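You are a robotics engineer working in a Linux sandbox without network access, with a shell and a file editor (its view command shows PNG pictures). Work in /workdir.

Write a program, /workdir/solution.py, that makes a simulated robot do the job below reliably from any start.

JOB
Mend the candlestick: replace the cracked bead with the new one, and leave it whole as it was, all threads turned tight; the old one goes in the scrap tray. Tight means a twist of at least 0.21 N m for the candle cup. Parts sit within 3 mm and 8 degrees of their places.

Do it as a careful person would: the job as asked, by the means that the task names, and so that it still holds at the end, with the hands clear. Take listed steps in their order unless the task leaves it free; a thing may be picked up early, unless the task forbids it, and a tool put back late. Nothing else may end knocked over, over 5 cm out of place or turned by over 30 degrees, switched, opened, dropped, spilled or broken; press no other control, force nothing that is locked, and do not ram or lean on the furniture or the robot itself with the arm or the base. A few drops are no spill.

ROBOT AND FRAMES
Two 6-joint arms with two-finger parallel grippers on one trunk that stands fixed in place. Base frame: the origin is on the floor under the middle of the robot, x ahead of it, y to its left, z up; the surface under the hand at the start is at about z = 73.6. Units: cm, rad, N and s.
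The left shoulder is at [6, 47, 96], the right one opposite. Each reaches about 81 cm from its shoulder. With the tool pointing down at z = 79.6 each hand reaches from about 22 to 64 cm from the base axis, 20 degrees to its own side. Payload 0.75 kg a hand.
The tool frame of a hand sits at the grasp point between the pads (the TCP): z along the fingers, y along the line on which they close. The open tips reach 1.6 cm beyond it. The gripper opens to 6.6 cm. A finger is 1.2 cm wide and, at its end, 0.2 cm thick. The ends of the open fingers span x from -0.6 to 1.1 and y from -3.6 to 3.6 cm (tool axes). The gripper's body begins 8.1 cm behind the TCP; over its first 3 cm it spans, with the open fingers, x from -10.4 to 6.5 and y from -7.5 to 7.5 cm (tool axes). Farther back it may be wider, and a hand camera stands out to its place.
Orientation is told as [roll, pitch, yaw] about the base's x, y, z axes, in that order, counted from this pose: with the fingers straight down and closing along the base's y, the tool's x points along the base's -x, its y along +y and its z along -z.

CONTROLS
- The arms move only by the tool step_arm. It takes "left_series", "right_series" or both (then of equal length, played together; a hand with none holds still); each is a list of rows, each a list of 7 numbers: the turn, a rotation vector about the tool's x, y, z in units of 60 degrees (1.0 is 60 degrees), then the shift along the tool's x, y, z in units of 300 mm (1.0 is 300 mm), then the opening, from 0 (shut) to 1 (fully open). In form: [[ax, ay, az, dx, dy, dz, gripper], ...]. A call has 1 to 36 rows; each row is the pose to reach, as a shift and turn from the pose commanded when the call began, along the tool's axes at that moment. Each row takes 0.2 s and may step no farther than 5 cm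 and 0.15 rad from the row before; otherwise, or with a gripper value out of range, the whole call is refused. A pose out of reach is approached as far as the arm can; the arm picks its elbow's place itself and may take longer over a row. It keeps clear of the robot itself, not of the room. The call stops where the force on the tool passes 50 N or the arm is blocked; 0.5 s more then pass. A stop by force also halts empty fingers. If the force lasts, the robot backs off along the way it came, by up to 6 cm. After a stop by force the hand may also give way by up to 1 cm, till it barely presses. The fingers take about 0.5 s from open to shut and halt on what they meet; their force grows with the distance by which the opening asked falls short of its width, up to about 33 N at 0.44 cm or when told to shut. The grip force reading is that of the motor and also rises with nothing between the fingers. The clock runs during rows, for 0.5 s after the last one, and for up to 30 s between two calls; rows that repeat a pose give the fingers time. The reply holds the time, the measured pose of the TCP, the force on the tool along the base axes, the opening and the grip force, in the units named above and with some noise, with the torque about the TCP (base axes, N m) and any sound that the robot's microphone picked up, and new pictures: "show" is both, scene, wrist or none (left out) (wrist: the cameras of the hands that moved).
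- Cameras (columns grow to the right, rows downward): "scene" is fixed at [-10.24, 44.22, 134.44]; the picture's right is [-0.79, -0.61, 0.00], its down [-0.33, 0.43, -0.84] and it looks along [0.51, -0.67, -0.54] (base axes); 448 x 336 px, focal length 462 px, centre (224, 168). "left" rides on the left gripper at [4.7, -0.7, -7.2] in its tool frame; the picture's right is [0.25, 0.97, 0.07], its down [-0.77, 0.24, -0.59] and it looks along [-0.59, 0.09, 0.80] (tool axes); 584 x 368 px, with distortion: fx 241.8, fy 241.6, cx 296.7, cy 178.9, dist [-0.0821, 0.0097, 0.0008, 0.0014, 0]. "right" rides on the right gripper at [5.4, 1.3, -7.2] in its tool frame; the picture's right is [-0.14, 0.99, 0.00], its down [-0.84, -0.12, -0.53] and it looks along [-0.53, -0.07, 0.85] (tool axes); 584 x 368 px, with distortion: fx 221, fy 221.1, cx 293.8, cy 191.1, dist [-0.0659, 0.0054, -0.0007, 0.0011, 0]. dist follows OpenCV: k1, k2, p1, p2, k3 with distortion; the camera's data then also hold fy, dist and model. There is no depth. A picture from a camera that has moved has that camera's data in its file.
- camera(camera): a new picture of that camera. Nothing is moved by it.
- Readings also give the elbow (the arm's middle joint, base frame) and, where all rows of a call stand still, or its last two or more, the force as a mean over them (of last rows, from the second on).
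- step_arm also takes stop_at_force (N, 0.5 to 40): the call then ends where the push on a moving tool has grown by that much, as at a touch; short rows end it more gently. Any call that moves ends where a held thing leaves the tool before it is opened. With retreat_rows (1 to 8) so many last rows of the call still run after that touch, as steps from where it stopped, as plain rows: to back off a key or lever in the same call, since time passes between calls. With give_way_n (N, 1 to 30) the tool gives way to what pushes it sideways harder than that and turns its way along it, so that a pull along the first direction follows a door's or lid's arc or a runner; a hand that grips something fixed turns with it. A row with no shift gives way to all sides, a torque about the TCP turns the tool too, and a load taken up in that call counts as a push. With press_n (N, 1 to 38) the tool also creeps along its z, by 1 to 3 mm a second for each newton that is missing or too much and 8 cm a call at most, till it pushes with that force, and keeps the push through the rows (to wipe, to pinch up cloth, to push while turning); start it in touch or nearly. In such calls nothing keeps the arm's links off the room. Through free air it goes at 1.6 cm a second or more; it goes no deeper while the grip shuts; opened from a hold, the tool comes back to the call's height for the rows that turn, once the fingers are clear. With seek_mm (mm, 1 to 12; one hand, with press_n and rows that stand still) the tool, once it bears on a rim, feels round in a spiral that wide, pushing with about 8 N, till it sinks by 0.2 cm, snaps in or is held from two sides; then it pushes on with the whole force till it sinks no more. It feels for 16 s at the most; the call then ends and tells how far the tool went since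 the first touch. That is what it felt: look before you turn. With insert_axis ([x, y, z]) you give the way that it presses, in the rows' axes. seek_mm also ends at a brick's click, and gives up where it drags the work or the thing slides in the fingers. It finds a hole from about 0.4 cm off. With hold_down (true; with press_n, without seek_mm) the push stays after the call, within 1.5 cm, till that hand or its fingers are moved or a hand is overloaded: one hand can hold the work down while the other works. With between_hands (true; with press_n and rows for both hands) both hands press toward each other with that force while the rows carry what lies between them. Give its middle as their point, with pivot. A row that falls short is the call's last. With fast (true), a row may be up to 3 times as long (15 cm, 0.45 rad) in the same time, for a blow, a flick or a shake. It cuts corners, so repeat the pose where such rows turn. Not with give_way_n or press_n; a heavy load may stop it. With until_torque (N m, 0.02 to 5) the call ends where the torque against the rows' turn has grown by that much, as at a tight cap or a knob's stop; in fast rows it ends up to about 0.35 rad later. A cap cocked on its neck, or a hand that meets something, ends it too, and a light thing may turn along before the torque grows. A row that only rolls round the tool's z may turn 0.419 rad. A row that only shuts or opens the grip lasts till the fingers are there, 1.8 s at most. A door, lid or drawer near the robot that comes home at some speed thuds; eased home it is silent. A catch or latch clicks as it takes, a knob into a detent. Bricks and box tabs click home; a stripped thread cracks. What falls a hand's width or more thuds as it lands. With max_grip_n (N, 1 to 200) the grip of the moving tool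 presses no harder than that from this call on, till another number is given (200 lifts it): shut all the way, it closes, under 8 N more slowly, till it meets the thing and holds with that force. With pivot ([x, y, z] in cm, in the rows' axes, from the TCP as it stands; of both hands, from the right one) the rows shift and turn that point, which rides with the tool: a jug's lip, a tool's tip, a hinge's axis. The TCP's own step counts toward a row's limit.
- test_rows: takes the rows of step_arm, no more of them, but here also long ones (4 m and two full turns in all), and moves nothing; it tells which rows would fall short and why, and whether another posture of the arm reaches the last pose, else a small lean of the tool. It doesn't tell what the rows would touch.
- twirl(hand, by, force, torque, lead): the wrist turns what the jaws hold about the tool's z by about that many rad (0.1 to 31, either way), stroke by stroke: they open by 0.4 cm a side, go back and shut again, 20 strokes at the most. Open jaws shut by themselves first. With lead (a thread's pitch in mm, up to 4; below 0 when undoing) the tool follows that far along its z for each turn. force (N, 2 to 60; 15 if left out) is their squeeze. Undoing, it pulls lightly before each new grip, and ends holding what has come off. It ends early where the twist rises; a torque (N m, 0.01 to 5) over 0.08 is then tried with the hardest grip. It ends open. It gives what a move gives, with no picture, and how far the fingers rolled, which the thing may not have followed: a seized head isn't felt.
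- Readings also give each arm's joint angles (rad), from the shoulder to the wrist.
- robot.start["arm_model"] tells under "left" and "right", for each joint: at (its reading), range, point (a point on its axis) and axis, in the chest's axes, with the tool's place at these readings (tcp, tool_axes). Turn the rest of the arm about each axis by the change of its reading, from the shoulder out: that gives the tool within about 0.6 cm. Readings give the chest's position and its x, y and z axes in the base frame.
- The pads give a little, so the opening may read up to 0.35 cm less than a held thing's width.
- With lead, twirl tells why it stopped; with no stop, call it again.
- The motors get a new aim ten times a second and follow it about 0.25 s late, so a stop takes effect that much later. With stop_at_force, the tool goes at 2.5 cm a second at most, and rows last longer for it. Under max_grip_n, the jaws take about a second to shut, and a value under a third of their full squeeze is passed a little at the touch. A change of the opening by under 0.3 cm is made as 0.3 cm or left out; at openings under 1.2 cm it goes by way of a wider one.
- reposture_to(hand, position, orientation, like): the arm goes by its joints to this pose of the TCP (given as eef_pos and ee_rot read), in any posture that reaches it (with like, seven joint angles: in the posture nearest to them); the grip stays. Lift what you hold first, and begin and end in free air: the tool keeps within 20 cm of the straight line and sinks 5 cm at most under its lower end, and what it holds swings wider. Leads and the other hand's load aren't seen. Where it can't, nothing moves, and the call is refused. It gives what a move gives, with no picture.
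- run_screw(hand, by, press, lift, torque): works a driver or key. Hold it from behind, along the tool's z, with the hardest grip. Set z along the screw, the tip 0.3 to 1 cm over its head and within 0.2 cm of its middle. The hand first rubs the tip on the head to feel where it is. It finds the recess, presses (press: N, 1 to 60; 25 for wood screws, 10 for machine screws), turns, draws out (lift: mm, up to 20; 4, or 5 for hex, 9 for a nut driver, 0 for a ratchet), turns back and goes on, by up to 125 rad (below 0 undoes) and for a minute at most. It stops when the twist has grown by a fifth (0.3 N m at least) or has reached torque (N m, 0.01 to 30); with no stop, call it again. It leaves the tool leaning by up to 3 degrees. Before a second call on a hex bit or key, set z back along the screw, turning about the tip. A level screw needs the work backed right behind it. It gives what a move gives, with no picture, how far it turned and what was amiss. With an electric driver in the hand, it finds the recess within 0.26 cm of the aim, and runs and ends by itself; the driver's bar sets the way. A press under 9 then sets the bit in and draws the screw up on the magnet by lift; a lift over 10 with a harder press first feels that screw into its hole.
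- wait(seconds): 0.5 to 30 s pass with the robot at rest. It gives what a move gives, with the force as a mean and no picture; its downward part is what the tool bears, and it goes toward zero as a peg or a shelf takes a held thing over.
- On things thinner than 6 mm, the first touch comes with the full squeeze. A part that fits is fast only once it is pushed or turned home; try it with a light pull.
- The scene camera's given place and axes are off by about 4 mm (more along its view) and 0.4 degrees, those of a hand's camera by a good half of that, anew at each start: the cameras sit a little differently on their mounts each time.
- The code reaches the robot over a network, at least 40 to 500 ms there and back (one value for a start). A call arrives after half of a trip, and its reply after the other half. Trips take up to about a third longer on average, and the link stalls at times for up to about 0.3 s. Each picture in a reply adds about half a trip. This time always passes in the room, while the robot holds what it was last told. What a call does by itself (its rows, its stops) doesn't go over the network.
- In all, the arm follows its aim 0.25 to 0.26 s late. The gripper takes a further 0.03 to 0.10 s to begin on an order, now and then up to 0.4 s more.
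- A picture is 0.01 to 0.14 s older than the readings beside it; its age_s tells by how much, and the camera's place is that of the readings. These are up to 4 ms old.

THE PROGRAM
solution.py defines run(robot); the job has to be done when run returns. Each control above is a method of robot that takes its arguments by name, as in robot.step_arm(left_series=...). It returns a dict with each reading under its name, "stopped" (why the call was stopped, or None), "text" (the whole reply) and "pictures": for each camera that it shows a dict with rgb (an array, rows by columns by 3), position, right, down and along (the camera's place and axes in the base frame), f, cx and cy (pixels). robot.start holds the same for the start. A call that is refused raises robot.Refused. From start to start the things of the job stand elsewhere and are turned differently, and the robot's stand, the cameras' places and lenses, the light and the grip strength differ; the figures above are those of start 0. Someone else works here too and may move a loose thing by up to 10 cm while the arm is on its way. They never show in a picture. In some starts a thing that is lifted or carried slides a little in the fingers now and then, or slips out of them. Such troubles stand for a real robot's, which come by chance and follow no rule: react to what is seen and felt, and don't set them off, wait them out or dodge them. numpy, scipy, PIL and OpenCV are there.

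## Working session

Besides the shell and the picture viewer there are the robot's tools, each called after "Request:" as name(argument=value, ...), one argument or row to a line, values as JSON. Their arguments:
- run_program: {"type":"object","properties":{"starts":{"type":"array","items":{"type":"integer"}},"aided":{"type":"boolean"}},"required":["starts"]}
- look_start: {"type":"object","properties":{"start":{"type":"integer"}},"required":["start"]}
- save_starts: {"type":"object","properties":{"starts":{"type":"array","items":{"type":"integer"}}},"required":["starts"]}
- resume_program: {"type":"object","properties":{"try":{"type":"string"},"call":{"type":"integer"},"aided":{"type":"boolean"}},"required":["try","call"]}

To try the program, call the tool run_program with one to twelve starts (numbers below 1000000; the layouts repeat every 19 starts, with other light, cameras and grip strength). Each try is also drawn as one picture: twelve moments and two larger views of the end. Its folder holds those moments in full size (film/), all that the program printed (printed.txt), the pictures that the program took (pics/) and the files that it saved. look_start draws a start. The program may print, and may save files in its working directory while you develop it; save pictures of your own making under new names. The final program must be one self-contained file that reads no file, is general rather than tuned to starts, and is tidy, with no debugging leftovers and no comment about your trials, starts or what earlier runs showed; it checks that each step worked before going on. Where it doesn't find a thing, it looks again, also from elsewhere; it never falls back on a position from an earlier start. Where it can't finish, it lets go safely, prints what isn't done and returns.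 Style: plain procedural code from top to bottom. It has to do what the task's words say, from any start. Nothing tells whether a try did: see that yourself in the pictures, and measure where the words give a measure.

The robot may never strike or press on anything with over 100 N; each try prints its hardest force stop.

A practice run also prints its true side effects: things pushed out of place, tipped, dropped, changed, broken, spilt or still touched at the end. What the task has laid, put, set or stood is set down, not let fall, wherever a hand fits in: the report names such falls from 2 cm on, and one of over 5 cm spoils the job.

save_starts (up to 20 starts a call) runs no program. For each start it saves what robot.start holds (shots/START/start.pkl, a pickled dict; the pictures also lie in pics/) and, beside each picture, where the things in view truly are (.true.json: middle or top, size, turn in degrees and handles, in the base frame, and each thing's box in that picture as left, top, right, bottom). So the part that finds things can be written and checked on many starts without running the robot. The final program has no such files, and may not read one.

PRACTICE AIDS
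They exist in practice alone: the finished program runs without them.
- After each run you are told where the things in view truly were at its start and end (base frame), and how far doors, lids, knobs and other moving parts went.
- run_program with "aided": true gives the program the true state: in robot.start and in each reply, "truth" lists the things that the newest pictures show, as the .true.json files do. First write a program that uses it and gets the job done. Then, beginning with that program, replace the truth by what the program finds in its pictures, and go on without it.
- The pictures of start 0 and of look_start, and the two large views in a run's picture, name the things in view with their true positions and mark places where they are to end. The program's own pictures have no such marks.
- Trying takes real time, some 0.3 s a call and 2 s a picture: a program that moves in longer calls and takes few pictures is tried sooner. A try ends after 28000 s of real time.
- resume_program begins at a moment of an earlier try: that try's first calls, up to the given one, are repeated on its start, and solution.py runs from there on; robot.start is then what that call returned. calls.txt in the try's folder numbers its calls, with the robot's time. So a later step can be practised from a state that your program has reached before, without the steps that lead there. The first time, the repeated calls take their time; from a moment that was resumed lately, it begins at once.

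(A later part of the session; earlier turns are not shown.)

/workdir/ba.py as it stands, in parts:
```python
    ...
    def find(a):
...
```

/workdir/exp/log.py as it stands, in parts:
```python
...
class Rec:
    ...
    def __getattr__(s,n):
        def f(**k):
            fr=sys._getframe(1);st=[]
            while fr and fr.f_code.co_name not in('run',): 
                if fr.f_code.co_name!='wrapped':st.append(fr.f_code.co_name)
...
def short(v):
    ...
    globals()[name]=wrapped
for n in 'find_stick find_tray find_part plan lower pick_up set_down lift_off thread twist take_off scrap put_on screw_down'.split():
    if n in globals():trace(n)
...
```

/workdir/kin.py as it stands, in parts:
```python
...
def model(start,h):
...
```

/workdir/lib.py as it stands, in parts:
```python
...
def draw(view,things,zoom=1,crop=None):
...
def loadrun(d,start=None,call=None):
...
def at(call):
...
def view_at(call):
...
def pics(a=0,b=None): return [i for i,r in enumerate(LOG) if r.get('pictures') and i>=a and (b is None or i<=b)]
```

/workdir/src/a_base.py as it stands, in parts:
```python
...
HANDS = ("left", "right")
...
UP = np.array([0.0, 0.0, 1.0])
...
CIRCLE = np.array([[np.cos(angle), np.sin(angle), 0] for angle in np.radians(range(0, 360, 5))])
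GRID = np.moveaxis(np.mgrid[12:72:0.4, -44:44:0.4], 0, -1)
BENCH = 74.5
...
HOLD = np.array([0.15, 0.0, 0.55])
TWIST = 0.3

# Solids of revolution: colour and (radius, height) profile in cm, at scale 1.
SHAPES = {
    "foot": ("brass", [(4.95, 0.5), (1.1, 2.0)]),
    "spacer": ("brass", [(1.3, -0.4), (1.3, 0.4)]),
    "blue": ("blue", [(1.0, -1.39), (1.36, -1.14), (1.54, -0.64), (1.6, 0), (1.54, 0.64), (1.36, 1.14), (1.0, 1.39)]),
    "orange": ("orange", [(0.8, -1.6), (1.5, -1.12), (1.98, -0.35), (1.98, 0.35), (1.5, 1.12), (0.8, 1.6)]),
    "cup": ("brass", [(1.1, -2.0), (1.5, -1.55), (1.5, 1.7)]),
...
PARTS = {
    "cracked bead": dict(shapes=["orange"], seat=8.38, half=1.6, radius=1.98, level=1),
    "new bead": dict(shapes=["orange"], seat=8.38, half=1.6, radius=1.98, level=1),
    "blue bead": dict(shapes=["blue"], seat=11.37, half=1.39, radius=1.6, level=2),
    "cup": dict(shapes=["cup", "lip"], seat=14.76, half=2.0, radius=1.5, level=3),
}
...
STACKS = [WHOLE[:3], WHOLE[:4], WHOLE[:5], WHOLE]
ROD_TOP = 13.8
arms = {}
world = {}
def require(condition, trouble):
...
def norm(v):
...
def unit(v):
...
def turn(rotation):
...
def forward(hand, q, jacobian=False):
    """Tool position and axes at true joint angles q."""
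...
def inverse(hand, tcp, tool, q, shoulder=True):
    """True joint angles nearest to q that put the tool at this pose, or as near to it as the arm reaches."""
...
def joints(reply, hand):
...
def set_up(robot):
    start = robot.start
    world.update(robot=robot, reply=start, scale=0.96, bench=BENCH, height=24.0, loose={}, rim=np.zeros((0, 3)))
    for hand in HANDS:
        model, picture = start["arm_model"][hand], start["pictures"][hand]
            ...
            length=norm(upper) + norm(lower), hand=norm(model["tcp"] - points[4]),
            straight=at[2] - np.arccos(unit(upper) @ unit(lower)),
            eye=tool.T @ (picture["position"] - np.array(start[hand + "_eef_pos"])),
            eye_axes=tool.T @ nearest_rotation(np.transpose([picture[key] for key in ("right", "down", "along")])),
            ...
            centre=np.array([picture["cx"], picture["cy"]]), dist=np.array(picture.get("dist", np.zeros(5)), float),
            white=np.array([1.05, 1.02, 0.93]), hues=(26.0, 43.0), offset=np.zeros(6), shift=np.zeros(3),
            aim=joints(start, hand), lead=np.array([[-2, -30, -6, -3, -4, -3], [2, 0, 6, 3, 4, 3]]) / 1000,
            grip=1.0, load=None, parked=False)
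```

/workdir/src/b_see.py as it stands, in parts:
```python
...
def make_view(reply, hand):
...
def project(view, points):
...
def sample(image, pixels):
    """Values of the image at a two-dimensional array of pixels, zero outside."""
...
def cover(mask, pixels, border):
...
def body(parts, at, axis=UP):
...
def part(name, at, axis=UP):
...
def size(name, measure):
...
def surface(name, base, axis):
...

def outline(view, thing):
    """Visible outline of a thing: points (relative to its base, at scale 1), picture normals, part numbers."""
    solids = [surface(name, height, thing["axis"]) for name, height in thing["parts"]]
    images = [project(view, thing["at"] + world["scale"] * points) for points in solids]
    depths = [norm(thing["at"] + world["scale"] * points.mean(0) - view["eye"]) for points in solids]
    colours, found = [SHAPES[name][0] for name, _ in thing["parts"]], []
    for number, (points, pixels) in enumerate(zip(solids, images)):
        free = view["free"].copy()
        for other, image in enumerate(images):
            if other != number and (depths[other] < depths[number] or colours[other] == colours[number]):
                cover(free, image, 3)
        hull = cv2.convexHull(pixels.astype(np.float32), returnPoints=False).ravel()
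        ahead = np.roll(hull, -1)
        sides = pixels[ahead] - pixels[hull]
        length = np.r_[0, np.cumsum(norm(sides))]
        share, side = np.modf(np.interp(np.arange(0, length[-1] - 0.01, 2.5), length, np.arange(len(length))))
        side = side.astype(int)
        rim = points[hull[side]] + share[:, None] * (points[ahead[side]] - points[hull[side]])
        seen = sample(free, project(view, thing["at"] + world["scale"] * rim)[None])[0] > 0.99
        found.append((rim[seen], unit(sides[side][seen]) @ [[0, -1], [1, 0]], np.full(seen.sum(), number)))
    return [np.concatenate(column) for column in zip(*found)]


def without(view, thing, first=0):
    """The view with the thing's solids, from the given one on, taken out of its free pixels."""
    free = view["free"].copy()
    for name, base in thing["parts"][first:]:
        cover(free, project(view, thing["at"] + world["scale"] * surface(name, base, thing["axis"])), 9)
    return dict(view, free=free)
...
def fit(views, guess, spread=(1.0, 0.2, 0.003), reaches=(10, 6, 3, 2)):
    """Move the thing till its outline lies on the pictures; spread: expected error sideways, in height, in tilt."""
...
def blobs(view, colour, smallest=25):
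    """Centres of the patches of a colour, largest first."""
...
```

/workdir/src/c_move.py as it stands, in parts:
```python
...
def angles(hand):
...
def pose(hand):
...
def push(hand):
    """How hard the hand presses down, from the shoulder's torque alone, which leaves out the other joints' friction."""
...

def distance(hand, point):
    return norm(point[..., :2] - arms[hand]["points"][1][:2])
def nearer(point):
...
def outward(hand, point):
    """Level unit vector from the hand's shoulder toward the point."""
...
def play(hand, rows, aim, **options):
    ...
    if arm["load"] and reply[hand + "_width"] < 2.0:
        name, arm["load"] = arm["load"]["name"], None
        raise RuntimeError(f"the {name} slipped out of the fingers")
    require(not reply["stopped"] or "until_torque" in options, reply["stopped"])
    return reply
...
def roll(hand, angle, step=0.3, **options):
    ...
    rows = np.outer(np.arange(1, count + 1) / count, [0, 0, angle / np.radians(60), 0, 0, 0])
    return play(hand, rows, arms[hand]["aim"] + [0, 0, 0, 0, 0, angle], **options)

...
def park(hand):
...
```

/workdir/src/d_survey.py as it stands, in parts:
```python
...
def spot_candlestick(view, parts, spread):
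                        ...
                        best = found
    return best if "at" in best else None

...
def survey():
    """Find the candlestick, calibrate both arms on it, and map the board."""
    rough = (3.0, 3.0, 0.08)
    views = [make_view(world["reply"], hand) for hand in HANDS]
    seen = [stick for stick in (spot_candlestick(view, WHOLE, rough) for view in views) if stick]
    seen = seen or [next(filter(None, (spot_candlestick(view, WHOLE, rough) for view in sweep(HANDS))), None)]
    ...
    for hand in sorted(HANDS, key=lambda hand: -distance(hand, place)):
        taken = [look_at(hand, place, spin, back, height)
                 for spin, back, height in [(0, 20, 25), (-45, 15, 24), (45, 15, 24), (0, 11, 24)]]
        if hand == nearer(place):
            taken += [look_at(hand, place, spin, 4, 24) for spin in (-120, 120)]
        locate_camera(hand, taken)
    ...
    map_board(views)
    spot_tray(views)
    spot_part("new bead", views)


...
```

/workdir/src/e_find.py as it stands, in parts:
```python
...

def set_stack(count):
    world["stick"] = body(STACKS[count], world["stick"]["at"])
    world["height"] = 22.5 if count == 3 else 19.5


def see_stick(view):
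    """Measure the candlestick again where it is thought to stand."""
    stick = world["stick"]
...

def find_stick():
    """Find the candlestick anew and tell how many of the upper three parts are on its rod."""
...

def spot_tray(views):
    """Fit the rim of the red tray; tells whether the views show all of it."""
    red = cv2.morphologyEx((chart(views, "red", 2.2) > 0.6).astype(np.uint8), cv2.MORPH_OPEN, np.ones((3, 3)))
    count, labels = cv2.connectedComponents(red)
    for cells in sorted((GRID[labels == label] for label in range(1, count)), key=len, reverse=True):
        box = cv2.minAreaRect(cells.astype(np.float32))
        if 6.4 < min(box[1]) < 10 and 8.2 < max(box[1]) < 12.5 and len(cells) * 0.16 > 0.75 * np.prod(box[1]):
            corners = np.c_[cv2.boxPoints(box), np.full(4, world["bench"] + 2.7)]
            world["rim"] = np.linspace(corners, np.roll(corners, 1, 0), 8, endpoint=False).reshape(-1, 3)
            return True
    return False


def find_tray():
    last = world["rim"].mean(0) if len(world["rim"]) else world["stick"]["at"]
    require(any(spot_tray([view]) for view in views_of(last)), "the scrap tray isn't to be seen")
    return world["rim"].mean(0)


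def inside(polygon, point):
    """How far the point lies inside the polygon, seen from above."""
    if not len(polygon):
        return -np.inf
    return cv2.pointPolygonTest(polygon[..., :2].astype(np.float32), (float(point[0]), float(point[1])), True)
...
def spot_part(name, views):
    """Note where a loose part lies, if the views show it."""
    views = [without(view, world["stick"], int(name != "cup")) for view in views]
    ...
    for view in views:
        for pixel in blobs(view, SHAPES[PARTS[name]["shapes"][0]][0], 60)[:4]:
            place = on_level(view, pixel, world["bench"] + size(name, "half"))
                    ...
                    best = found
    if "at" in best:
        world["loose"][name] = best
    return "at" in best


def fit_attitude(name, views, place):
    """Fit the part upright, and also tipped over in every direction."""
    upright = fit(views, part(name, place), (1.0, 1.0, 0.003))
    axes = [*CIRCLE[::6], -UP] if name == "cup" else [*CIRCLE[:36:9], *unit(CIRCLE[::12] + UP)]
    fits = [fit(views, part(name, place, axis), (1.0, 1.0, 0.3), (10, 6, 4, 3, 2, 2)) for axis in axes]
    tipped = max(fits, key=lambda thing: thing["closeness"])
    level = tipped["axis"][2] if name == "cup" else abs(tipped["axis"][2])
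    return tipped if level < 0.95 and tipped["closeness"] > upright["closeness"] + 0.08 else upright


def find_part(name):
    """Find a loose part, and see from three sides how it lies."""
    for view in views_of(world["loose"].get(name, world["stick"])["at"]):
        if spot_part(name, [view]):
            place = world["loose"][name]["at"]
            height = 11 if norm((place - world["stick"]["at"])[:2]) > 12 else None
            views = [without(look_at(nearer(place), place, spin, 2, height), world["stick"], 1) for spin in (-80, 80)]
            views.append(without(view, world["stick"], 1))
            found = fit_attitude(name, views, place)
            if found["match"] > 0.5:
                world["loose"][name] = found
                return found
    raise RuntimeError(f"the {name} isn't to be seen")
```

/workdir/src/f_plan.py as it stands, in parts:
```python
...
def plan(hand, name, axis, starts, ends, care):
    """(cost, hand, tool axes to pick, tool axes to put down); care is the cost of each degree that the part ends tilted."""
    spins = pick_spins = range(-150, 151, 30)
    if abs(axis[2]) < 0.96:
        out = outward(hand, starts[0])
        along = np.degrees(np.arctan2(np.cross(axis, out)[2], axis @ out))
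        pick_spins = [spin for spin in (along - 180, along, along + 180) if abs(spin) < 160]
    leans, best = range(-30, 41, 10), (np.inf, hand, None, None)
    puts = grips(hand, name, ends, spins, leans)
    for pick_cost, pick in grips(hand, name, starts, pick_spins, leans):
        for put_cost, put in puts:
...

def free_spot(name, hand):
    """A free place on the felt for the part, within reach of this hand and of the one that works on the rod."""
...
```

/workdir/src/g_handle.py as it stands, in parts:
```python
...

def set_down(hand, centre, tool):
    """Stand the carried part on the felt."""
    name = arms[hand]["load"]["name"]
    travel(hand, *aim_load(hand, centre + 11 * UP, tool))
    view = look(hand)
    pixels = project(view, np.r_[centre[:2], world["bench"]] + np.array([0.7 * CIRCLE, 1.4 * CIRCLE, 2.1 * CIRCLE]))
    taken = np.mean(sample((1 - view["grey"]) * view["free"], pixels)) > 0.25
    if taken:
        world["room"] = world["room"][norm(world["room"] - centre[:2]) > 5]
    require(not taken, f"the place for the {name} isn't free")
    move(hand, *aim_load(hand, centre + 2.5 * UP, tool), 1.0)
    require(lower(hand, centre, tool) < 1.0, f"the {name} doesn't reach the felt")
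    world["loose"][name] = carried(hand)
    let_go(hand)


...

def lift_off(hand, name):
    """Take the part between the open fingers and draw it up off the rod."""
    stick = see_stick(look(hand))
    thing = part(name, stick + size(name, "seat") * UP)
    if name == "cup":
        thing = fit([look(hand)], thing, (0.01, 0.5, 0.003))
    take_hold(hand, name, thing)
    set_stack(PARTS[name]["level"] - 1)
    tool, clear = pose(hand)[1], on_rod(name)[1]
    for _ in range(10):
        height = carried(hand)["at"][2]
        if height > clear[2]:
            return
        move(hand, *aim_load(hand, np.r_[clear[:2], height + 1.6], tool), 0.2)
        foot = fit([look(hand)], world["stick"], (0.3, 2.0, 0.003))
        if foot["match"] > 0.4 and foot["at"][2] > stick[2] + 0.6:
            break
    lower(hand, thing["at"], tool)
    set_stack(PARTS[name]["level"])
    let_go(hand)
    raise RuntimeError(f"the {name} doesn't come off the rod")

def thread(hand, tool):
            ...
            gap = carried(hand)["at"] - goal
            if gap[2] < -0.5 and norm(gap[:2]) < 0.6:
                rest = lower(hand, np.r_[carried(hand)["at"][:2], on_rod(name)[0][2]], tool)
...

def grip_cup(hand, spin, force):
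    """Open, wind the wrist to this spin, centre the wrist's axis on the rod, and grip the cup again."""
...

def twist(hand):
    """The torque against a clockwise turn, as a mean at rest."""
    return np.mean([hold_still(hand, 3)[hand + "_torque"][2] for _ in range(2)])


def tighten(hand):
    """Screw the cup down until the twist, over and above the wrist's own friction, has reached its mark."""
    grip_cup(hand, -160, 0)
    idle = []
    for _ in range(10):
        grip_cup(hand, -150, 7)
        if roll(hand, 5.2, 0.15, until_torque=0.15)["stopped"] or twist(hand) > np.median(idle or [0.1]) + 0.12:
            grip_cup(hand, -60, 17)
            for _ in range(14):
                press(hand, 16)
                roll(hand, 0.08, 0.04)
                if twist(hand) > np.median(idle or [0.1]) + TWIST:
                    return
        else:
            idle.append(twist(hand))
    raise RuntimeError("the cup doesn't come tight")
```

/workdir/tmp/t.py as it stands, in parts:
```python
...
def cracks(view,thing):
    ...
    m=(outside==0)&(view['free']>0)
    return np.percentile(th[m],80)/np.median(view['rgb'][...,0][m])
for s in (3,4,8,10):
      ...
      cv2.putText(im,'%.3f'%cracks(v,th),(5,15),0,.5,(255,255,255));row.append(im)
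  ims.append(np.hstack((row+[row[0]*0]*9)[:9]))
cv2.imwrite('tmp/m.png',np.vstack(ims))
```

View /workdir/tmp/m.png

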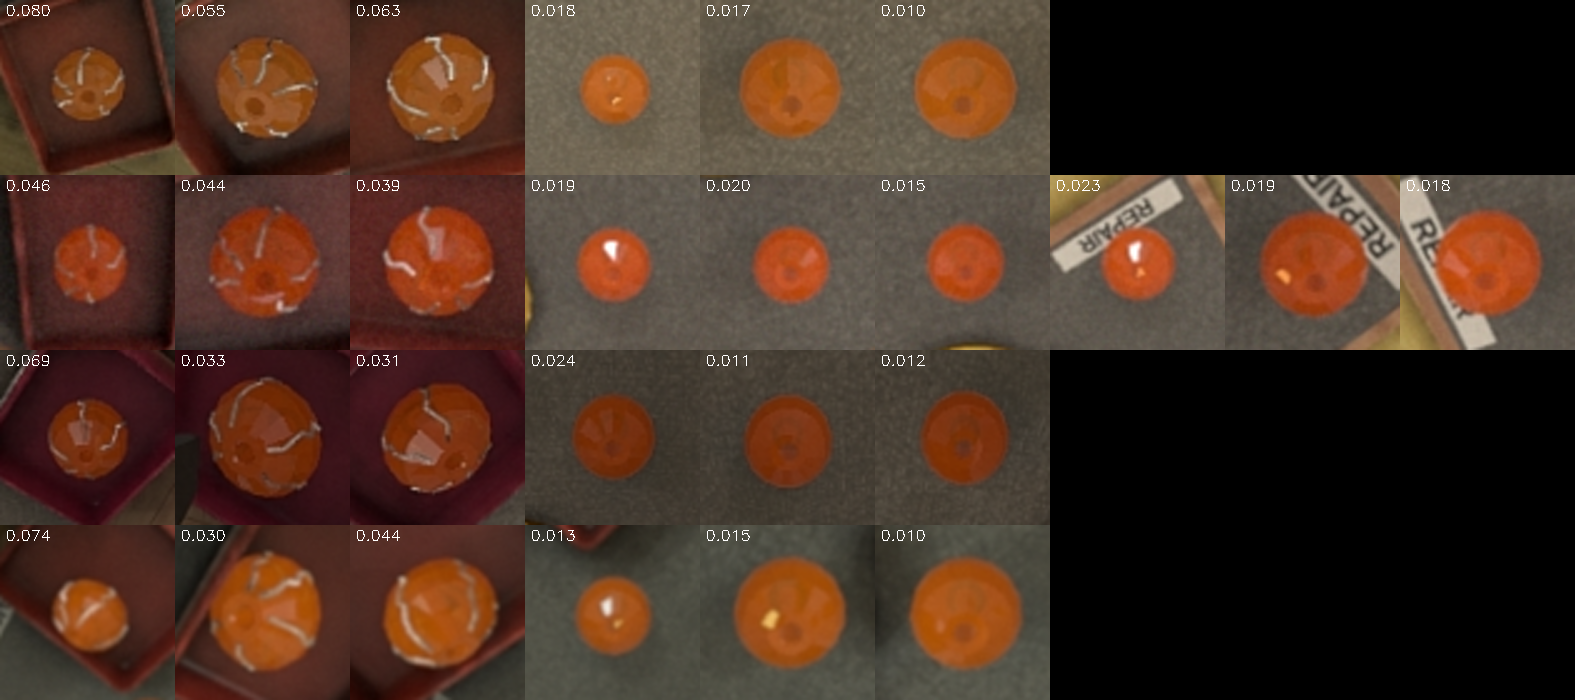

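```bash
cd /workdir && python3 - <<'E'
s=open('tmp/t.py').read()
s=s.replace("return np.percentile(th[m],80)/np.median(view['rgb'][...,0][m])","r=np.mean(th[m]>.09*np.median(view['rgb'][...,0][m]));print('%.3f'%r,end=' ');return r").replace("0.85 *","0.92 *").replace("  ims.append(np.hstack","  print();ims.append(np.hstack")
open('tmp/t.py','w').write(s)
E
python3 tmp/t.py; python3 - <<'E'
import glob,json,numpy as np
out={}
for f in glob.glob('/workdir/shots/*/pics/*scene*.true.json'):
    s=int(f.split('/')[3]);T=json.load(open(f));T=T if isinstance(T,list) else T.get('things',T)
    g=lambda n:[np.array(t['centre'][:2]) for t in T if n in t['name'] and 'centre' in t]
    try: st,tr=g('foot')[0],g('tray')[0]
    except: continue
    d=lambda p:[np.linalg.norm(p-[6,y]) for y in(47,-47)]
    out[s]='%d st L%.1f R%.1f tray L%.0f R%.0f apart %.0f'%(s,*d(st),*d(tr),np.linalg.norm(st-tr))
for s in sorted(out): print(out[s])
E
```

```text
0.174 0.125 0.156 0.020 0.000 0.000 
0.108 0.126 0.101 0.064 0.016 0.000 0.081 0.030 0.014 
0.146 0.126 0.095 0.000 0.000 0.000 
0.187 0.118 0.132 0.062 0.030 0.001 
0 st L59.3 R54.7 tray L73 R38 apart 18
1 st L49.1 R68.8 tray L68 R67 apart 19
2 st L61.3 R51.3 tray L79 R37 apart 20
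3 st L68.2 R47.0 tray L71 R61 apart 14
4 st L60.3 R57.8 tray L78 R51 apart 18
5 st L64.6 R51.3 tray L82 R36 apart 21
6 st L56.7 R68.9 tray L61 R83 apart 15
7 st L67.0 R45.4 tray L80 R37 apart 14
8 st L59.8 R58.6 tray L67 R73 apart 17
9 st L56.7 R69.4 tray L71 R61 apart 16
10 st L67.2 R46.5 tray L41 R61 apart 26
11 st L67.7 R50.2 tray L78 R41 apart 13
12 st L63.8 R50.2 tray L76 R40 apart 13
13 st L64.5 R52.0 tray L85 R42 apart 21
14 st L61.9 R51.9 tray L72 R40 apart 13
15 st L61.2 R53.5 tray L75 R50 apart 14
16 st L54.1 R57.3 tray L68 R45 apart 16
17 st L66.4 R55.4 tray L83 R52 apart 17
18 st L64.8 R48.8 tray L84 R39 apart 20
19 st L59.3 R54.7 tray L73 R38 apart 18
```

```bash
cd /workdir && cat > tmp/th.py <<'E'
from lib import *
import lib,warnings
warnings.simplefilter('ignore')
for s in sys.argv[2:]:
  L=loadrun(int(sys.argv[1]),int(s));last=None
  for i in range(1,len(L)):
    if 'thread' in L[i]['stack'] and (L[i]['pictures'] or 'lower' in L[i]['stack']):
      at(i);h='left' if 'left_series' in L[i]['args'] else 'right'
      if not arms[h]['load']: continue
      n=arms[h]['load']['name']
      if n!=last: print('\n',s,n,i,arms[h]['load']['at'],end=': ');last=n
      g=carried(h)['at']-world['stick']['at']-(world['scale']*ROD_TOP+size(n,'half'))*UP
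      if -1.2<g[2]<1.0: print('%.2f/%.2f/%.0f'%(norm(g[:2]),g[2],push(h)),end=' ')
print()
E
python3 tmp/th.py 13 3 4 8 10
```

```text
 3 new bead 238 [ 0.19 -0.    0.41]: 0.02/0.77/0 0.06/0.52/1 0.03/0.10/0 0.05/-0.42/1 0.04/-0.92/1 
 3 blue bead 292 [0.09 0.   0.57]: 0.06/0.61/0 0.05/0.21/2 0.03/-0.46/1 0.03/-0.92/-1 
 4 new bead 357 [0.32 0.   0.42]: 0.07/0.76/2 0.11/0.67/1 0.12/0.27/2 0.12/-0.58/0 
 4 blue bead 407 [0.1 0.  0.6]: 0.14/0.51/-0 0.23/0.18/2 0.03/0.03/1 0.03/-0.52/1 
 8 new bead 313 [ 0.41 -0.    0.72]: 0.03/0.71/2 0.18/0.22/1 0.27/-0.03/-1 0.04/-0.04/1 0.09/-0.62/2 
 8 blue bead 369 [ 0.07 -0.    0.49]: 0.06/0.44/1 0.14/-0.10/-2 0.10/-0.70/3 
 8 cup 416 [ 0.12 -0.    0.79]: 0.19/0.34/-1 0.08/0.20/-0 0.05/-0.23/1 0.10/-0.66/-2 0.13/-0.78/5 0.18/-0.78/15 
 10 new bead 265 [ 0.12 -0.    0.43]: 0.07/0.98/-0 0.03/0.39/-1 0.10/-0.16/1 0.10/-0.60/1 
 10 blue bead 318 [0.05 0.   0.52]: 0.09/0.79/0 0.12/0.12/1 0.06/-0.20/-2 0.06/-0.69/1 
 10 cup 367 [ 0.22 -0.    0.62]: 0.01/0.62/0 0.21/0.14/0 0.10/0.09/-1 0.09/-0.53/-0 0.08/-0.77/7 
```

```bash
cd /workdir && cp -r src old/src2 && cat > tmp/ed.py <<'E'
def sub(f,a,b):
    f='/workdir/src/'+f;s=open(f).read(); assert s.count(a)==1,(f,s.count(a),a); open(f,'w').write(s.replace(a,b))
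def fn(f,name,new):
    import re
    f='/workdir/src/'+f;s=open(f).read();i=s.index('def %s('%name);j=s.find('\n\n\n',i);j=len(s) if j<0 else j
    open(f,'w').write(s[:i]+new.strip('\n')+s[j:] if new else s[:i]+s[j+3:])
E
python3 - <<'E'
from tmp.ed import *
sub('a_base.py','TWIST = 0.3\n','TWIST = 0.28\nTHREAD = 31.0\n')
sub('a_base.py','''    world.update(robot=robot, reply=start, scale=0.96, bench=BENCH, height=24.0, loose={}, rim=np.zeros((0, 3)))
''','''    world.update(robot=robot, reply=start, bench=BENCH, height=24.0, loose={}, rim=np.zeros((0, 3)), undone=0.0)
''')
sub('a_base.py','''            straight=at[2] - np.arccos(unit(upper) @ unit(lower)),
''','''            straight=at[2] - np.arccos(unit(upper) @ unit(lower)), sense=np.sign(axes[5] @ model["tool_axes"][2]),
''')
sub('a_base.py','''            white=np.array([1.05, 1.02, 0.93]), hues=(26.0, 43.0), offset=np.zeros(6), shift=np.zeros(3),
''','')
sub('c_move.py','''arms[hand]["aim"] + [0, 0, 0, 0, 0, angle], **options)''','''arms[hand]["aim"] + [0, 0, 0, 0, 0, arms[hand]["sense"] * angle], **options)''')
sub('c_move.py','''def distance(hand, point):''','''def twist(hand):
    """The torque against a clockwise turn of the wrist."""
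    return -forward(hand, joints(world["reply"], hand))[1][:, 2] @ world["reply"][hand + "_torque"]


def distance(hand, point):''')
sub('b_see.py','''        found.append((rim[seen],''','''        if thing["parts"][number][0] == "cup" and abs(unit(view["eye"] - thing["at"]) @ thing["axis"]) > 0.88:
            seen[:] = False  # at a grazing angle its wall only mirrors the surroundings
        found.append((rim[seen],''')
sub('d_survey.py','''    rough = (3.0, 3.0, 0.08)
    views = [make_view(world["reply"], hand) for hand in HANDS]
''','''    rough, world["scale"] = (3.0, 3.0, 0.08), 0.96
    for arm in arms.values():
        arm.update(white=np.array([1.05, 1.02, 0.93]), hues=(25.0, 43.0), offset=np.zeros(6), shift=np.zeros(3))
    views = [make_view(world["robot"].start, hand) for hand in HANDS]
''')
fn('d_survey.py','look_at','''
def look_at(hand, point, spin=0.0, back=4.0, low=False):
    """Look at a point from above and behind, going no farther than the arm reaches."""
    tcp = np.r_[point[:2], world["bench"] + world["height"]] + back * stance(hand, point, spin)[:, 0]
    out, excess = outward(hand, tcp), max(distance(hand, tcp) - 53, 0)
    lean = min(excess / 40, 0.35)
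    tcp -= (excess - 20 * lean) * out
    if low and norm((tcp - world["stick"]["at"])[:2]) > 11:
        tcp[2] = world["bench"] + 13
    travel(hand, tcp, turn(lean * np.cross(out, UP)) @ stance(hand, point, spin))
    return look(hand)
''')
sub('d_survey.py','''        taken = [look_at(hand, place, spin, back, height)
                 for spin, back, height in [(0, 20, 25), (-45, 15, 24), (45, 15, 24), (0, 11, 24)]]
''','''        taken = [look_at(hand, place, spin, back) for spin, back in [(0, 20), (-45, 15), (45, 15), (0, 11)]]
''')
sub('d_survey.py','look_at(hand, place, spin, 4, 24)','look_at(hand, place, spin)')
fn('e_find.py','set_stack','''
def set_stack(count):
    """Note how many of the upper three parts are on the rod; an undone cup sits higher by its thread."""
    slack = 0.015 * max(world["undone"], 0)
    parts = [(name, height + slack * (name in PARTS["cup"]["shapes"])) for name, height in STACKS[count]]
    world.update(stick=body(parts, world["stick"]["at"]), height=22.5 if count == 3 else 19.5)
''')
fn('e_find.py','find_stick','''
def capped(view, stick):
    """Whether the cup hides the top of the upper blue bead."""
    pixels = project(view, stick["at"] + world["scale"] * (0.8 * CIRCLE + 12.76 * UP))[None]
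    return np.mean(sample(view["blue"], pixels)) < 0.4


def find_stick():
    """Find the candlestick anew and tell how many of the upper three parts are on its rod."""
    for view in views_of(world["stick"]["at"], 11):
        for count in (3, 2, 1, 0):
            found = spot_candlestick(view, STACKS[count], (3.0, 0.4, 0.003))
            if found and found["matches"][2 + min(count, 2)] > 0.45:
                count = 2 + int(capped(view, found)) if count > 1 else count
                world["stick"] = found
                set_stack(count)
                return count
    raise RuntimeError("the candlestick isn't to be seen standing")
''')
fn('e_find.py','spot_tray','''
def spot_tray(views):
    """Fit the rim of the red tray; tells whether the views show all of it."""
    red = cv2.morphologyEx((chart(views, "red", 2.4) > 0.6).astype(np.uint8), cv2.MORPH_CLOSE, np.ones((3, 3)))
    red = cv2.morphologyEx(red, cv2.MORPH_OPEN, cv2.getStructuringElement(cv2.MORPH_ELLIPSE, (13, 13)))
    count, labels = cv2.connectedComponents(red)
    for cells in sorted((GRID[labels == label] for label in range(1, count)), key=len, reverse=True):
        box = cv2.minAreaRect(cells.astype(np.float32))
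        if 6.2 < min(box[1]) < 10.5 and 8 < max(box[1]) < 13 and inside(world["board"], box[0]) > -10:
            corners = np.c_[cv2.boxPoints(box), np.full(4, world["bench"] + 2.7)]
            world["rim"] = np.linspace(corners, np.roll(corners, 1, 0), 8, endpoint=False).reshape(-1, 3)
            return True
    return False
''')
fn('e_find.py','find_tray','''
def find_tray():
    """Find the scrap tray, and measure it from two sides."""
    for view in views_of(world["rim"].mean(0) if len(world["rim"]) else world["stick"]["at"]):
        if spot_tray([view]):
            place = world["rim"].mean(0)
            if spot_tray([look_at(nearer(place), place, spin, 0) for spin in (-70, 70)]):
                return world["rim"].mean(0)
    raise RuntimeError("the scrap tray isn't to be seen")
''')
fn('e_find.py','fit_attitude','''
def fit_attitude(name, views, place):
    """Fit the part upright, and also tipped over in every direction."""
    upright = fit(views, part(name, place), (1.0, 0.5, 0.003))
    if name == "cup" and upright["matches"][1] > 0.7 and abs(upright["at"][2] - resting(name, place)[2]) < 0.5:
        return upright
    axes = [*CIRCLE[::6], -UP] if name == "cup" else [*CIRCLE[:36:9], *unit(CIRCLE[::12] + UP)]
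    fits = [fit(views, part(name, place, axis), (1.0, 0.5, 0.3), (10, 6, 4, 3, 2, 2)) for axis in axes]
    tipped = max(fits, key=lambda thing: thing["closeness"])
    level = tipped["axis"][2] if name == "cup" else abs(tipped["axis"][2])
    return tipped if level < 0.95 and tipped["closeness"] > upright["closeness"] + 0.08 else upright


def cracks(view, bead):
    """The share of an orange bead's face that pale, thin lines cover."""
    outside = np.ones_like(view["free"])
    cover(outside, project(view, bead["at"] + 0.92 * world["scale"] * surface("orange", 0, bead["axis"])), 1)
    lines = cv2.morphologyEx(cv2.GaussianBlur(view["rgb"][..., 1], (0, 0), 0.6), cv2.MORPH_TOPHAT, np.ones((5, 5)))
    face = view["free"] > outside
    return np.sum(face & (lines > 0.08 * view["rgb"][..., 0])) / (face.sum() + 1)
''')
fn('e_find.py','find_part','''
def find_part(name):
    """Find a loose part, and see from three sides how it lies."""
    for view in views_of(world["loose"].get(name, world["stick"])["at"]):
        found = spot_part(name, [view])
        if found:
            place = found["at"]
            views = [view] + [look_at(nearer(place), place, spin, 8, low=True) for spin in (-70, 70)]
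            views = [without(view, world["stick"], int(name != "cup")) for view in views]
            found = fit_attitude(name, views, place)
            if found["match"] < 0.45 or found["at"][2] < world["bench"] - 0.2:
                continue
            whole = name == "cracked bead" and np.median([cracks(view, found) for view in views]) < 0.045
            if whole and not in_tray(place):
                world["loose"]["new bead"] = found
            else:
                world["loose"][name] = found
                return found
    raise RuntimeError(f"the {name} isn't to be seen")
''')
sub('e_find.py','''    """Note where a loose part lies, if the views show it."""''','''    """A loose part, taken as standing upright, anywhere in these views, or None."""''')
sub('e_find.py','''    if "at" in best:
        world["loose"][name] = best
    return "at" in best''','''    return best if "at" in best else None''')
sub('d_survey.py','''    spot_part("new bead", views)
''','')
sub('c_move.py','''        name, arm["load"] = arm["load"]["name"], None
''','''        name, arm["load"] = arm["load"]["name"], None
        world["loose"][name] = part(name, resting(name, pose(hand)[0]))
''')
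fn('g_handle.py','set_down','''
def set_down(hand, centre, tool):
    """Stand the carried part on the felt or in the tray, once the place is seen to be free."""
    name, tray = arms[hand]["load"]["name"], in_tray(centre)
    travel(hand, *aim_load(hand, centre + 11 * UP, tool))
    view = look(hand)
    pixels = project(view, centre - size(name, "half") * UP + np.array([0.7 * CIRCLE, 1.4 * CIRCLE, 2.1 * CIRCLE]))
    if np.mean(sample((1 - view["red" if tray else "grey"]) * view["free"], pixels)) > 0.3:
        world["room"] = world["room"][norm(world["room"] - centre[:2]) > 5]
        raise RuntimeError(f"the place for the {name} isn't free")
    move(hand, *aim_load(hand, centre + 3 * UP, tool), 1.0)
    require(lower(hand, centre, tool) < 1.0, f"the {name} doesn't get down to its place")
    world["loose"][name] = carried(hand)
    let_go(hand, gap=0.9 if tray else 1.4)
''')
fn('g_handle.py','lift_off','''
def lift_off(hand, name):
    """Take the part between the open fingers and draw it up off the rod."""
    stick = see_stick(look(hand))
    thing = part(name, stick + world["scale"] * world["stick"]["parts"][-1][1] * UP)
    take_hold(hand, name, thing)
    set_stack(PARTS[name]["level"] - 1)
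    tool, clear = pose(hand)[1], on_rod(name)[1]
    for _ in range(10):
        height = carried(hand)["at"][2]
        if height > clear[2]:
            return
        move(hand, *aim_load(hand, np.r_[clear[:2], height + 1.6], tool), 0.2)
        foot = fit([look(hand)], world["stick"], (0.3, 2.0, 0.003))
        if foot["match"] > 0.4 and foot["at"][2] > stick[2] + 0.6:
            break
    lower(hand, thing["at"], tool)
    set_stack(PARTS[name]["level"])
    let_go(hand)
    raise RuntimeError(f"the {name} doesn't come off the rod")
''')
sub('g_handle.py','gap[2] < -0.5 and','gap[2] < -0.45 and')
fn('g_handle.py','grip_cup','''
def wind(hand, spin):
    """Open, wind the wrist to this spin, and centre the wrist's axis on the rod."""
    move(hand, *pose(hand))
    set_grip(hand, 5.8)
    tcp = pose(hand)[0]
    tool = stance(hand, tcp, spin)
    roll(hand, arms[hand]["sense"] * (inverse(hand, tcp, tool, angles(hand)) - angles(hand))[5], 0.4)
    settle(hand, see_stick(look(hand)) + (size("cup", "seat") + 0.7) * UP, tool)


def turn_cup(hand, angle, step, force, **options):
    """Turn the gripped cup, keeping count of its thread; tells whether the turn was cut short."""
    press(hand, force)
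    before = angles(hand)[5]
    stopped = roll(hand, angle, step, **options)["stopped"]
    world["undone"] = min(world["undone"] - arms[hand]["sense"] * (angles(hand)[5] - before), THREAD)
    set_stack(3)
    return stopped
''')
fn('g_handle.py','twist','''
def unscrew(hand):
    """Break the cup loose, pressing the harder the longer it resists, then run it out of its thread."""
    world["undone"] = np.clip(world["undone"], 0, THREAD - 10)
    wind(hand, 60)
    pinch(hand, "cup")
    for force in range(16, 32, 3):
        turn_cup(hand, -0.3, 0.08, force)
        if twist(hand) > -0.12:
            break
    while world["undone"] < THREAD:
        wind(hand, 150)
        pinch(hand, "cup")
        turn_cup(hand, -5.25, 0.3, 3)
    wind(hand, 0)
''')
fn('g_handle.py','tighten','''
def tighten(hand):
    """Screw the cup down until the twist, over and above the wrist's own friction, has twice reached its mark."""
    idle = [0.06]
    for _ in range(10):
        wind(hand, -150)
        pinch(hand, "cup")
        if not turn_cup(hand, 5.25, 0.15, 7, until_torque=0.15) and twist(hand) < np.median(idle) + 0.12:
            idle.append(twist(hand))
            continue
        wind(hand, -60)
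        pinch(hand, "cup")
        force, twists = 16, [0.0]
        for _ in range(16):
            turn_cup(hand, 0.07, 0.04, force)
            twists.append(twist(hand) - np.median(idle))
            if min(twists[-2:]) > TWIST:
                return
            force = min(force + 2 * (twists[-1] > 0.1), 30)
    raise RuntimeError("the cup doesn't come tight")
''')
fn('f_plan.py','free_spot','''
def free_spot(name, hand, taker):
    """A free place on the felt for the part, within reach of this hand and of the one that takes it from there."""
    cells, reach = world["room"], distance(taker, world["room"])
    away = norm(cells - world["stick"]["at"][:2])
    cost = 0.1 * away + 2 * np.maximum(13 - away, 0) + 0.5 * np.maximum(distance(hand, cells) - 57, 0)
    cost += 0.05 * np.abs(reach - 42) + np.maximum(reach - 55, 0)
    for other, thing in world["loose"].items():
        cost += (other != name) * np.maximum(9 - norm(cells - thing["at"][:2]), 0) ** 2
    for point in world["rim"]:
        cost += np.maximum(6 - norm(cells - point[:2]), 0) ** 2
    return resting(name, cells[cost.argmin()])
''')
E
cat > src/h_job.py <<'E'
# ---------------------------------------------------------------- the steps of the job

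def worker():
    """The hand that works on the rod."""
    return nearer(world["stick"]["at"])


def put_aside(hand):
    """Stand the carried part, as upright as it can be held, on a free place."""
    name, axis = arms[hand]["load"]["name"], arms[hand]["load"]["axis"]
    centre, lean = free_spot(name, hand, worker()), np.clip(np.degrees(np.arctan(axis[0] / axis[2])), -30, 40)
    options = grips(hand, name, [centre], SPINS, [lean]) or grips(hand, name, [centre], SPINS, LEANS)
    require(options, f"there is no room to put the {name} down")
    set_down(hand, centre, min(options, key=lambda option: option[0])[1])


def fetch(taker, name, ends, care):
    """Pick up a loose part so that it can be held upright at these places; gives the tool axes for that.
    A part that lies tipped or out of reach is first stood up nearer, by either hand."""
    for limit in (12, 16, 20, 25, 30):
        thing = find_part(name)
        cost, _, pick, put = plan(taker, name, thing["axis"], [thing["at"]], ends, care)
        if cost < limit:
            pick_up(taker, name, pick)
            return put
        spots = {hand: free_spot(name, hand, taker) for hand in HANDS}
        cost, hand, pick, put = min(plan(hand, name, thing["axis"], [thing["at"]], [spots[hand]], 0.5) for hand in HANDS)
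        require(cost < np.inf, f"no hand gets at the {name}")
        pick_up(hand, name, pick)
        set_down(hand, spots[hand], put)
    raise RuntimeError(f"the {name} can't be got upright within reach")


def draw_nearer():
    """A candlestick that no hand reaches from straight above is lifted by its cup and stood a little nearer."""
    find_stick()
    hand, at = worker(), world["stick"]["at"]
    if distance(hand, at) > 57.3:
        tool = stance(hand, at, 0, 15)
        reach_for_rod(hand, "cup", tool)
        pinch(hand, "cup")
        goal = pose(hand)[0] - (distance(hand, at) - 56) * outward(hand, at)
        rise(hand, 1.2)
        for height in np.arange(1.2, -1.5, -0.3):
            move(hand, goal + height * UP, tool, 0.2)
            if push(hand) > 3 and pose(hand)[0][2] < goal[2] + 0.6:
                break
        let_go(hand)
        find_stick()
        require(distance(hand, world["stick"]["at"]) < 57.3, "the candlestick still stands too far off")


def take_off(name):
    if find_stick() >= PARTS[name]["level"]:
        hand = worker()
        reach_for_rod(hand, name, stance(hand, world["stick"]["at"]))
        if name == "cup":
            unscrew(hand)
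        lift_off(hand, name)
        put_aside(hand)
    find_part(name)


def scrap(name):
    centre = resting(name, find_tray())
    if find_stick():
        cost, hand, pick, put = min(plan(hand, name, UP, on_rod(name), [centre], 0.5) for hand in HANDS)
        if cost < 30:
            reach_for_rod(hand, name, pick)
            lift_off(hand, name)
            set_down(hand, centre, put)
        else:
            take_off(name)
    if not in_tray(find_part(name)["at"]):
        hand = nearer(centre)
        set_down(hand, centre, fetch(hand, name, [centre], 0.05))
        require(in_tray(find_part(name)["at"]), f"the {name} isn't in the tray")


def put_on(name):
    if find_stick() < PARTS[name]["level"]:
        hand = worker()
        thread(hand, fetch(hand, name, on_rod(name), 5))
        let_go(hand, on_rod(name)[1][2] + 3 - pose(hand)[0][2])
        require(find_stick() == PARTS[name]["level"], f"the {name} isn't on the rod")
    world["loose"].pop(name, None)


def screw_on(name):
    put_on(name)
    hand = worker()
    reach_for_rod(hand, name, stance(hand, world["stick"]["at"]))
    tighten(hand)
    let_go(hand, 5)
    if world["undone"] > 10:
        take_off(name)
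        raise RuntimeError("the cup jammed before it was down")
    require(find_stick() == 3, "the candlestick isn't whole")


def free_hands():
    """Put down what a hand still carries, and get the fingers clear."""
    for hand in HANDS:
        if arms[hand]["load"]:
            rise(hand, max(world["bench"] + 18 - pose(hand)[0][2], 1), 0.4)
            put_aside(hand)
        elif arms[hand]["grip"] < 1:
            let_go(hand)


def withdraw():
    for hand in sorted(HANDS, key=lambda hand: arms[hand]["parked"]):
        park(hand)


def attempt(title, step, *arguments):
    """Do a step, beginning it again with free hands where it goes wrong; tells whether it got done."""
    for _ in range(6):
        try:
            free_hands()
            step(*arguments)
            return True
        except (RuntimeError, ValueError, cv2.error, world["robot"].Refused) as trouble:
            print(f"Trying to {title}: {trouble}.")
    return False


def run(robot):
    set_up(robot)
    steps = [("find the candlestick", survey),
             ("find the scrap tray", find_tray),
             ("find the new bead", find_part, "new bead"),
             ("get the candlestick within reach", draw_nearer),
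             ("unscrew the cup", take_off, "cup"),
             ("take off the upper blue bead", take_off, "blue bead"),
             ("put the cracked bead in the tray", scrap, "cracked bead"),
             ("thread the new bead", put_on, "new bead"),
             ("thread the blue bead", put_on, "blue bead"),
             ("screw the cup on tight", screw_on, "cup")]
    while steps and attempt(*steps[0]):
        steps.pop(0)
    attempt("get the hands clear", withdraw)
    print("Not done: " + ", ".join(step[0] for step in steps) + "." if steps else "The candlestick is mended.")
E
python3 - <<'E'
from tmp.ed import *
sub('a_base.py','TWIST = 0.28\n','SPINS = range(-150, 151, 30)\nLEANS = range(-30, 41, 10)\nTWIST = 0.28\n')
sub('f_plan.py','''    spins = pick_spins = range(-150, 151, 30)
''','''    spins, best = SPINS, (np.inf, hand, None, None)
''')
sub('f_plan.py','''        pick_spins = [''','''        spins = [''')
sub('f_plan.py','''    leans, best = range(-30, 41, 10), (np.inf, hand, None, None)
    puts = grips(hand, name, ends, spins, leans)
    for pick_cost, pick in grips(hand, name, starts, pick_spins, leans):''','''    puts = grips(hand, name, ends, SPINS, LEANS)
    for pick_cost, pick in grips(hand, name, starts, spins, LEANS):''')
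sub('h_job.py','''    for hand in sorted(HANDS, key=lambda hand: arms[hand]["parked"]):''','''    for hand in HANDS:''')
s=open('exp/log.py').read()
s=s.replace("'find_stick find_tray find_part plan lower pick_up set_down lift_off thread twist take_off scrap put_on screw_down'","'find_stick find_tray find_part plan lower pick_up set_down lift_off thread draw_nearer unscrew tighten take_off scrap put_on screw_on'").replace("not in('run',)","not in('run','attempt')")
open('exp/log.py','w').write(s)
E
./build.sh exp/log.py
cat > tmp/t.py <<'E'
from lib import *
import lib,warnings
warnings.simplefilter('ignore')
for s in (1,2,3,4,6,8,10,16):
  L=loadrun(13,s);print('\n==',s,end=' ')
  tr=[t for i in pics(0,24) for t in L[i]['truth'] if 'tray' in t['name'] and 'centre' in t][0]['centre']
  at(24);vs=[make_view(L[i],[k for k in L[i]['pictures']][0]) for i in pics(1,24)]
  print('survey tray',spot_tray(vs) and (world['rim'].mean(0)-tr)[:2],end=' single:')
  for i in pics(1):
    if 'find_tray' in L[i]['stack'] and not lib.STATES[i][0]['left']['load'] and not lib.STATES[i][0]['right']['load'] and i<(186 if s==2 else 999):
      v=view_at(i);print(spot_tray([v]) and (world['rim'].mean(0)-tr)[:2],end=' ')
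  print('\ncapped',end=' ')
  for i in pics(1):
    if 'find_stick' in L[i]['stack'] and len(lib.STATES[i][1]['stick']['parts'])>4:
      v=view_at(i);px=project(v, world['stick']["at"] + world["scale"] * (0.8 * CIRCLE + 12.76 * UP))[None]
      print(len(world['stick']['parts']),'%.2f'%np.mean(sample(v['blue'],px)),end=' | ')
  for a,b in {3:[(313,321)],4:[(429,434)]}.get(s,[]):
    vs=[view_at(i) for i in pics(a,b)];at(a);f=spot_part('cup',vs[:1]);f=fit_attitude('cup',vs,f['at']);print('\n',f)
    v=view_at(pics(b+1)[0]);print(fit([v],f,(.5,.05,.003)))
E
python3 tmp/t.py
```

```text
== 1 survey tray [-0.4  0.4] single:
capped 7 0.00 | 
== 2 survey tray [-0.78 -0.01] single:False [-1.25  0.91] False [-0.88  0.57] False False [ 0.7 -1.4] [-0.76 -0.04] False False [-0.82  0.93] False False False False 
capped 7 0.00 | 5 0.84 | 
== 3 survey tray [-0.4  0.4] single:[-0.1  0.1] 
capped 7 0.00 | 5 0.84 | 5 0.84 | 5 0.84 | 5 0.84 | 5 0.84 | 5 0.84 | 5 0.84 | 5 0.84 | Traceback (most recent call last):
  File "/workdir/tmp/t.py", line 18, in <module>
    vs=[view_at(i) for i in pics(a,b)];at(a);f=spot_part('cup',vs[:1]);f=fit_attitude('cup',vs,f['at']);print('\n',f)
                                                                                               ~^^^^^^
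TypeError: 'NoneType' object is not subscriptable
```

```bash
cd /workdir && cat > tmp/t2.py <<'E'
from lib import *
import lib,warnings
warnings.simplefilter('ignore')
ims=[]
for s,a,b in ((3,313,325),(4,429,437)):
  L=loadrun(13,s)
  for i in pics(a,b):
    v=view_at(i);th=lib.STATES[a][1]['loose']['cup']
    f=fit([v],th,(1,.05,.003));at(a);g=spot_part('cup',[v])
    print(s,i,f['at'],f['match'],f['matches'],g and (g['at'],g['match']),len(blobs(v,'brass',60)))
    ims.append(draw(v,[f],3,(240,240)))
cv2.imwrite('tmp/m.png',np.hstack(ims))
E
python3 tmp/t2.py
```

```text
3 314 [ 41.99 -25.1   76.23] 0.0 [0. 0.] None 16
3 317 [ 42.02 -25.21  76.23] 0.6666666666666666 [0.   0.86] (array([ 42.  , -25.14,  76.11]), np.float64(0.6)) 10
3 321 [ 42.01 -25.09  76.23] 0.625 [0.   0.83] (array([ 42.04, -25.17,  76.09]), np.float64(0.6)) 7
3 325 [ 42.03 -25.08  76.23] 0.4 [0.   0.67] (array([ 41.99, -25.08,  76.12]), np.float64(0.4)) 6
4 430 [ 36.01 -13.95  75.92] 0.0 [0. 0.] None 11
4 432 [ 36.01 -13.95  75.92] 0.0 [0. 0.] None 9
4 434 [ 36.01 -13.95  75.92] 0.0 [0. 0.] None 6
4 437 [ 35.98 -14.02  75.92] 0.45454545454545453 [0.   0.71] None 4Traceback (most recent call last):
  File "/workdir/tmp/t2.py", line 12, in <module>
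    cv2.imwrite('tmp/m.png',np.hstack(ims))
                            ~~~~~~~~~^^^^^
    return _nx.concatenate(arrs, 1, dtype=dtype, casting=casting)
           ~~~~~~~~~~~~~~~^^^^^^^^^^^^^^^^^^^^^^^^^^^^^^^^^^^^^^^
ValueError: all the input array dimensions except for the concatenation axis must match exactly, but along dimension 0, the array at index 0 has size 1104 and the array at index 1 has size 240
```

```bash
cd /workdir && python3 - <<'E'
from tmp.ed import *
fn('b_see.py','outline','''
def outline(view, thing):
    """Visible outline of a thing: points (relative to its base, at scale 1), picture normals, part numbers."""
    names, found = [name for name, _ in thing["parts"]], []
    solids = [surface(name, height, thing["axis"]) for name, height in thing["parts"]]
    images = [project(view, thing["at"] + world["scale"] * points) for points in solids]
    sights = [view["eye"] - thing["at"] - world["scale"] * points.mean(0) for points in solids]
    for number, (name, points, pixels, sight) in enumerate(zip(names, solids, images, sights)):
        free = view["free"].copy()
        for other, image in enumerate(images):
            alike = SHAPES[names[other]][0] == SHAPES[name][0] and (name, names[other]) != ("lip", "cup")
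            if other != number and (alike or norm(sights[other]) < norm(sight)):
                cover(free, image, 3)
        hull = cv2.convexHull(pixels.astype(np.float32), returnPoints=False).ravel()
        ahead = np.roll(hull, -1)
        sides = pixels[ahead] - pixels[hull]
        length = np.r_[0, np.cumsum(norm(sides))]
        share, side = np.modf(np.interp(np.arange(0, length[-1] - 0.01, 2.5), length, np.arange(len(length))))
        side = side.astype(int)
        rim = points[hull[side]] + share[:, None] * (points[ahead[side]] - points[hull[side]])
        seen = sample(free, project(view, thing["at"] + world["scale"] * rim)[None])[0] > 0.99
        if name == "lip":  # it doesn't stand out against the cup's own wall
            seen &= unit(rim - points.mean(0)) @ unit(sight) < 0.12
        if name == "cup":  # at a grazing angle the wall only mirrors what lies around
            seen &= abs(unit(sight) @ thing["axis"]) < 0.88
        found.append((rim[seen], unit(sides[side][seen]) @ [[0, -1], [1, 0]], np.full(seen.sum(), number)))
    return [np.concatenate(column) for column in zip(*found)]
''')
sub('e_find.py','60)[:4]:','60)[:8]:')
E
python3 tmp/t2.py; python3 tmp/t.py | cut -c1-250
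```

```text
3 314 [ 41.95 -25.22  76.23] 0.7857142857142857 [0.   0.92] (array([ 41.98, -25.21,  76.13]), np.float64(0.7857142857142857)) 16
3 317 [ 42.02 -25.21  76.23] 0.8378378378378378 [0.   0.94] (array([ 42.  , -25.16,  76.14]), np.float64(0.8333333333333334)) 10
3 321 [ 42.02 -25.09  76.23] 0.8333333333333334 [0.   0.94] (array([ 42.03, -25.12,  76.18]), np.float64(0.8333333333333334)) 7
3 325 [ 42.02 -25.09  76.23] 0.8823529411764706 [0.   0.96] (array([ 42.02, -25.09,  76.21]), np.float64(0.8823529411764706)) 6
4 430 [ 36.05 -14.    75.92] 0.7857142857142857 [0.   0.92] (array([ 36.03, -14.02,  75.97]), np.float64(0.7931034482758621)) 11
4 432 [ 35.98 -13.93  75.92] 0.8125 [0.   0.93] (array([ 36.02, -13.98,  76.09]), np.float64(0.8181818181818182)) 9
4 434 [ 35.97 -14.09  75.92] 0.8181818181818182 [0.   0.93] (array([ 35.96, -14.08,  75.97]), np.float64(0.8125)) 6
4 437 [ 36.01 -14.04  75.93] 0.8867924528301887 [0.   0.96] (array([ 36.01, -14.04,  76.  ]), np.float64(0.8867924528301887)) 4

== 1 survey tray [-0.4  0.4] single:
capped 7 0.00 | 
== 2 survey tray [-0.78 -0.01] single:False [-1.25  0.91] False [-0.88  0.57] False False [ 0.7 -1.4] [-0.76 -0.04] False False [-0.82  0.93] False False False False 
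capped 7 0.00 | 5 0.84 | 
== 3 survey tray [-0.4  0.4] single:[-0.1  0.1] 
capped 7 0.00 | 5 0.84 | 5 0.84 | 5 0.84 | 5 0.84 | 5 0.84 | 5 0.84 | 5 0.84 | 5 0.84 | 
 {'parts': [('cup', 0.0), ('lip', 0.0)], 'at': array([ 42.02, -25.16,  76.12]), 'axis': array([ 0., -0.,  1.]), 'match': np.float64(0.9318181818181818), 'matches': array([0.  , 0.98]), 'closeness': np.float64(0.8756312333591546)}
{'parts': [('cup', 0.0), ('lip', 0.0)], 'at': array([ 42.  , -25.09,  76.13]), 'axis': array([ 0., -0.,  1.]), 'match': np.float64(0.88), 'matches': array([0.  , 0.96]), 'closeness': np.float64(0.8619072870064955)}

== 4 survey tray [0.06 0.08] single:[ 0.18 -0.36] 
capped 7 0.00 | 7 0.00 | 7 0.00 | 7 0.00 | 5 0.83 | 5 0.84 | 5 0.83 | 5 0.82 | 5 0.83 | 5 0.82 | 5 0.83 | 5 0.82 | 5 0.83 | 
 {'parts': [('cup', 0.0), ('lip', 0.0)], 'at': array([ 35.99, -14.03,  76.07]), 'axis': array([ 0., -0.,  1.]), 'match': np.float64(0.925), 'matches': array([0.  , 0.97]), 'closeness': np.float64(0.8219796674048228)}
{'parts': [('cup', 0.0), ('lip', 0.0)], 'at': array([ 36.02, -14.03,  76.06]), 'axis': array([ 0., -0.,  1.]), 'match': np.float64(0.8867924528301887), 'matches': array([0.  , 0.96]), 'closeness': np.float64(0.8777467461293293)}

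== 6 survey tray [-1.   0.2] single:
capped 7 0.00 | 
== 8 survey tray [-0.19  0.09] single:[-0.08  0.16] 
capped 7 0.00 | 7 0.00 | 5 0.83 | 5 0.83 | 5 0.84 | 5 0.84 | 7 0.00 | 7 0.01 | 
== 10 survey tray [ 0.3 -0.4] single:[0.7 0.4] 
capped 7 0.00 | 5 0.84 | 5 0.83 | 5 0.84 | 7 0.00 | 7 0.01 | 
== 16 survey tray [-0.56 -0.1 ] single:
capped 7 0.00 | 
```

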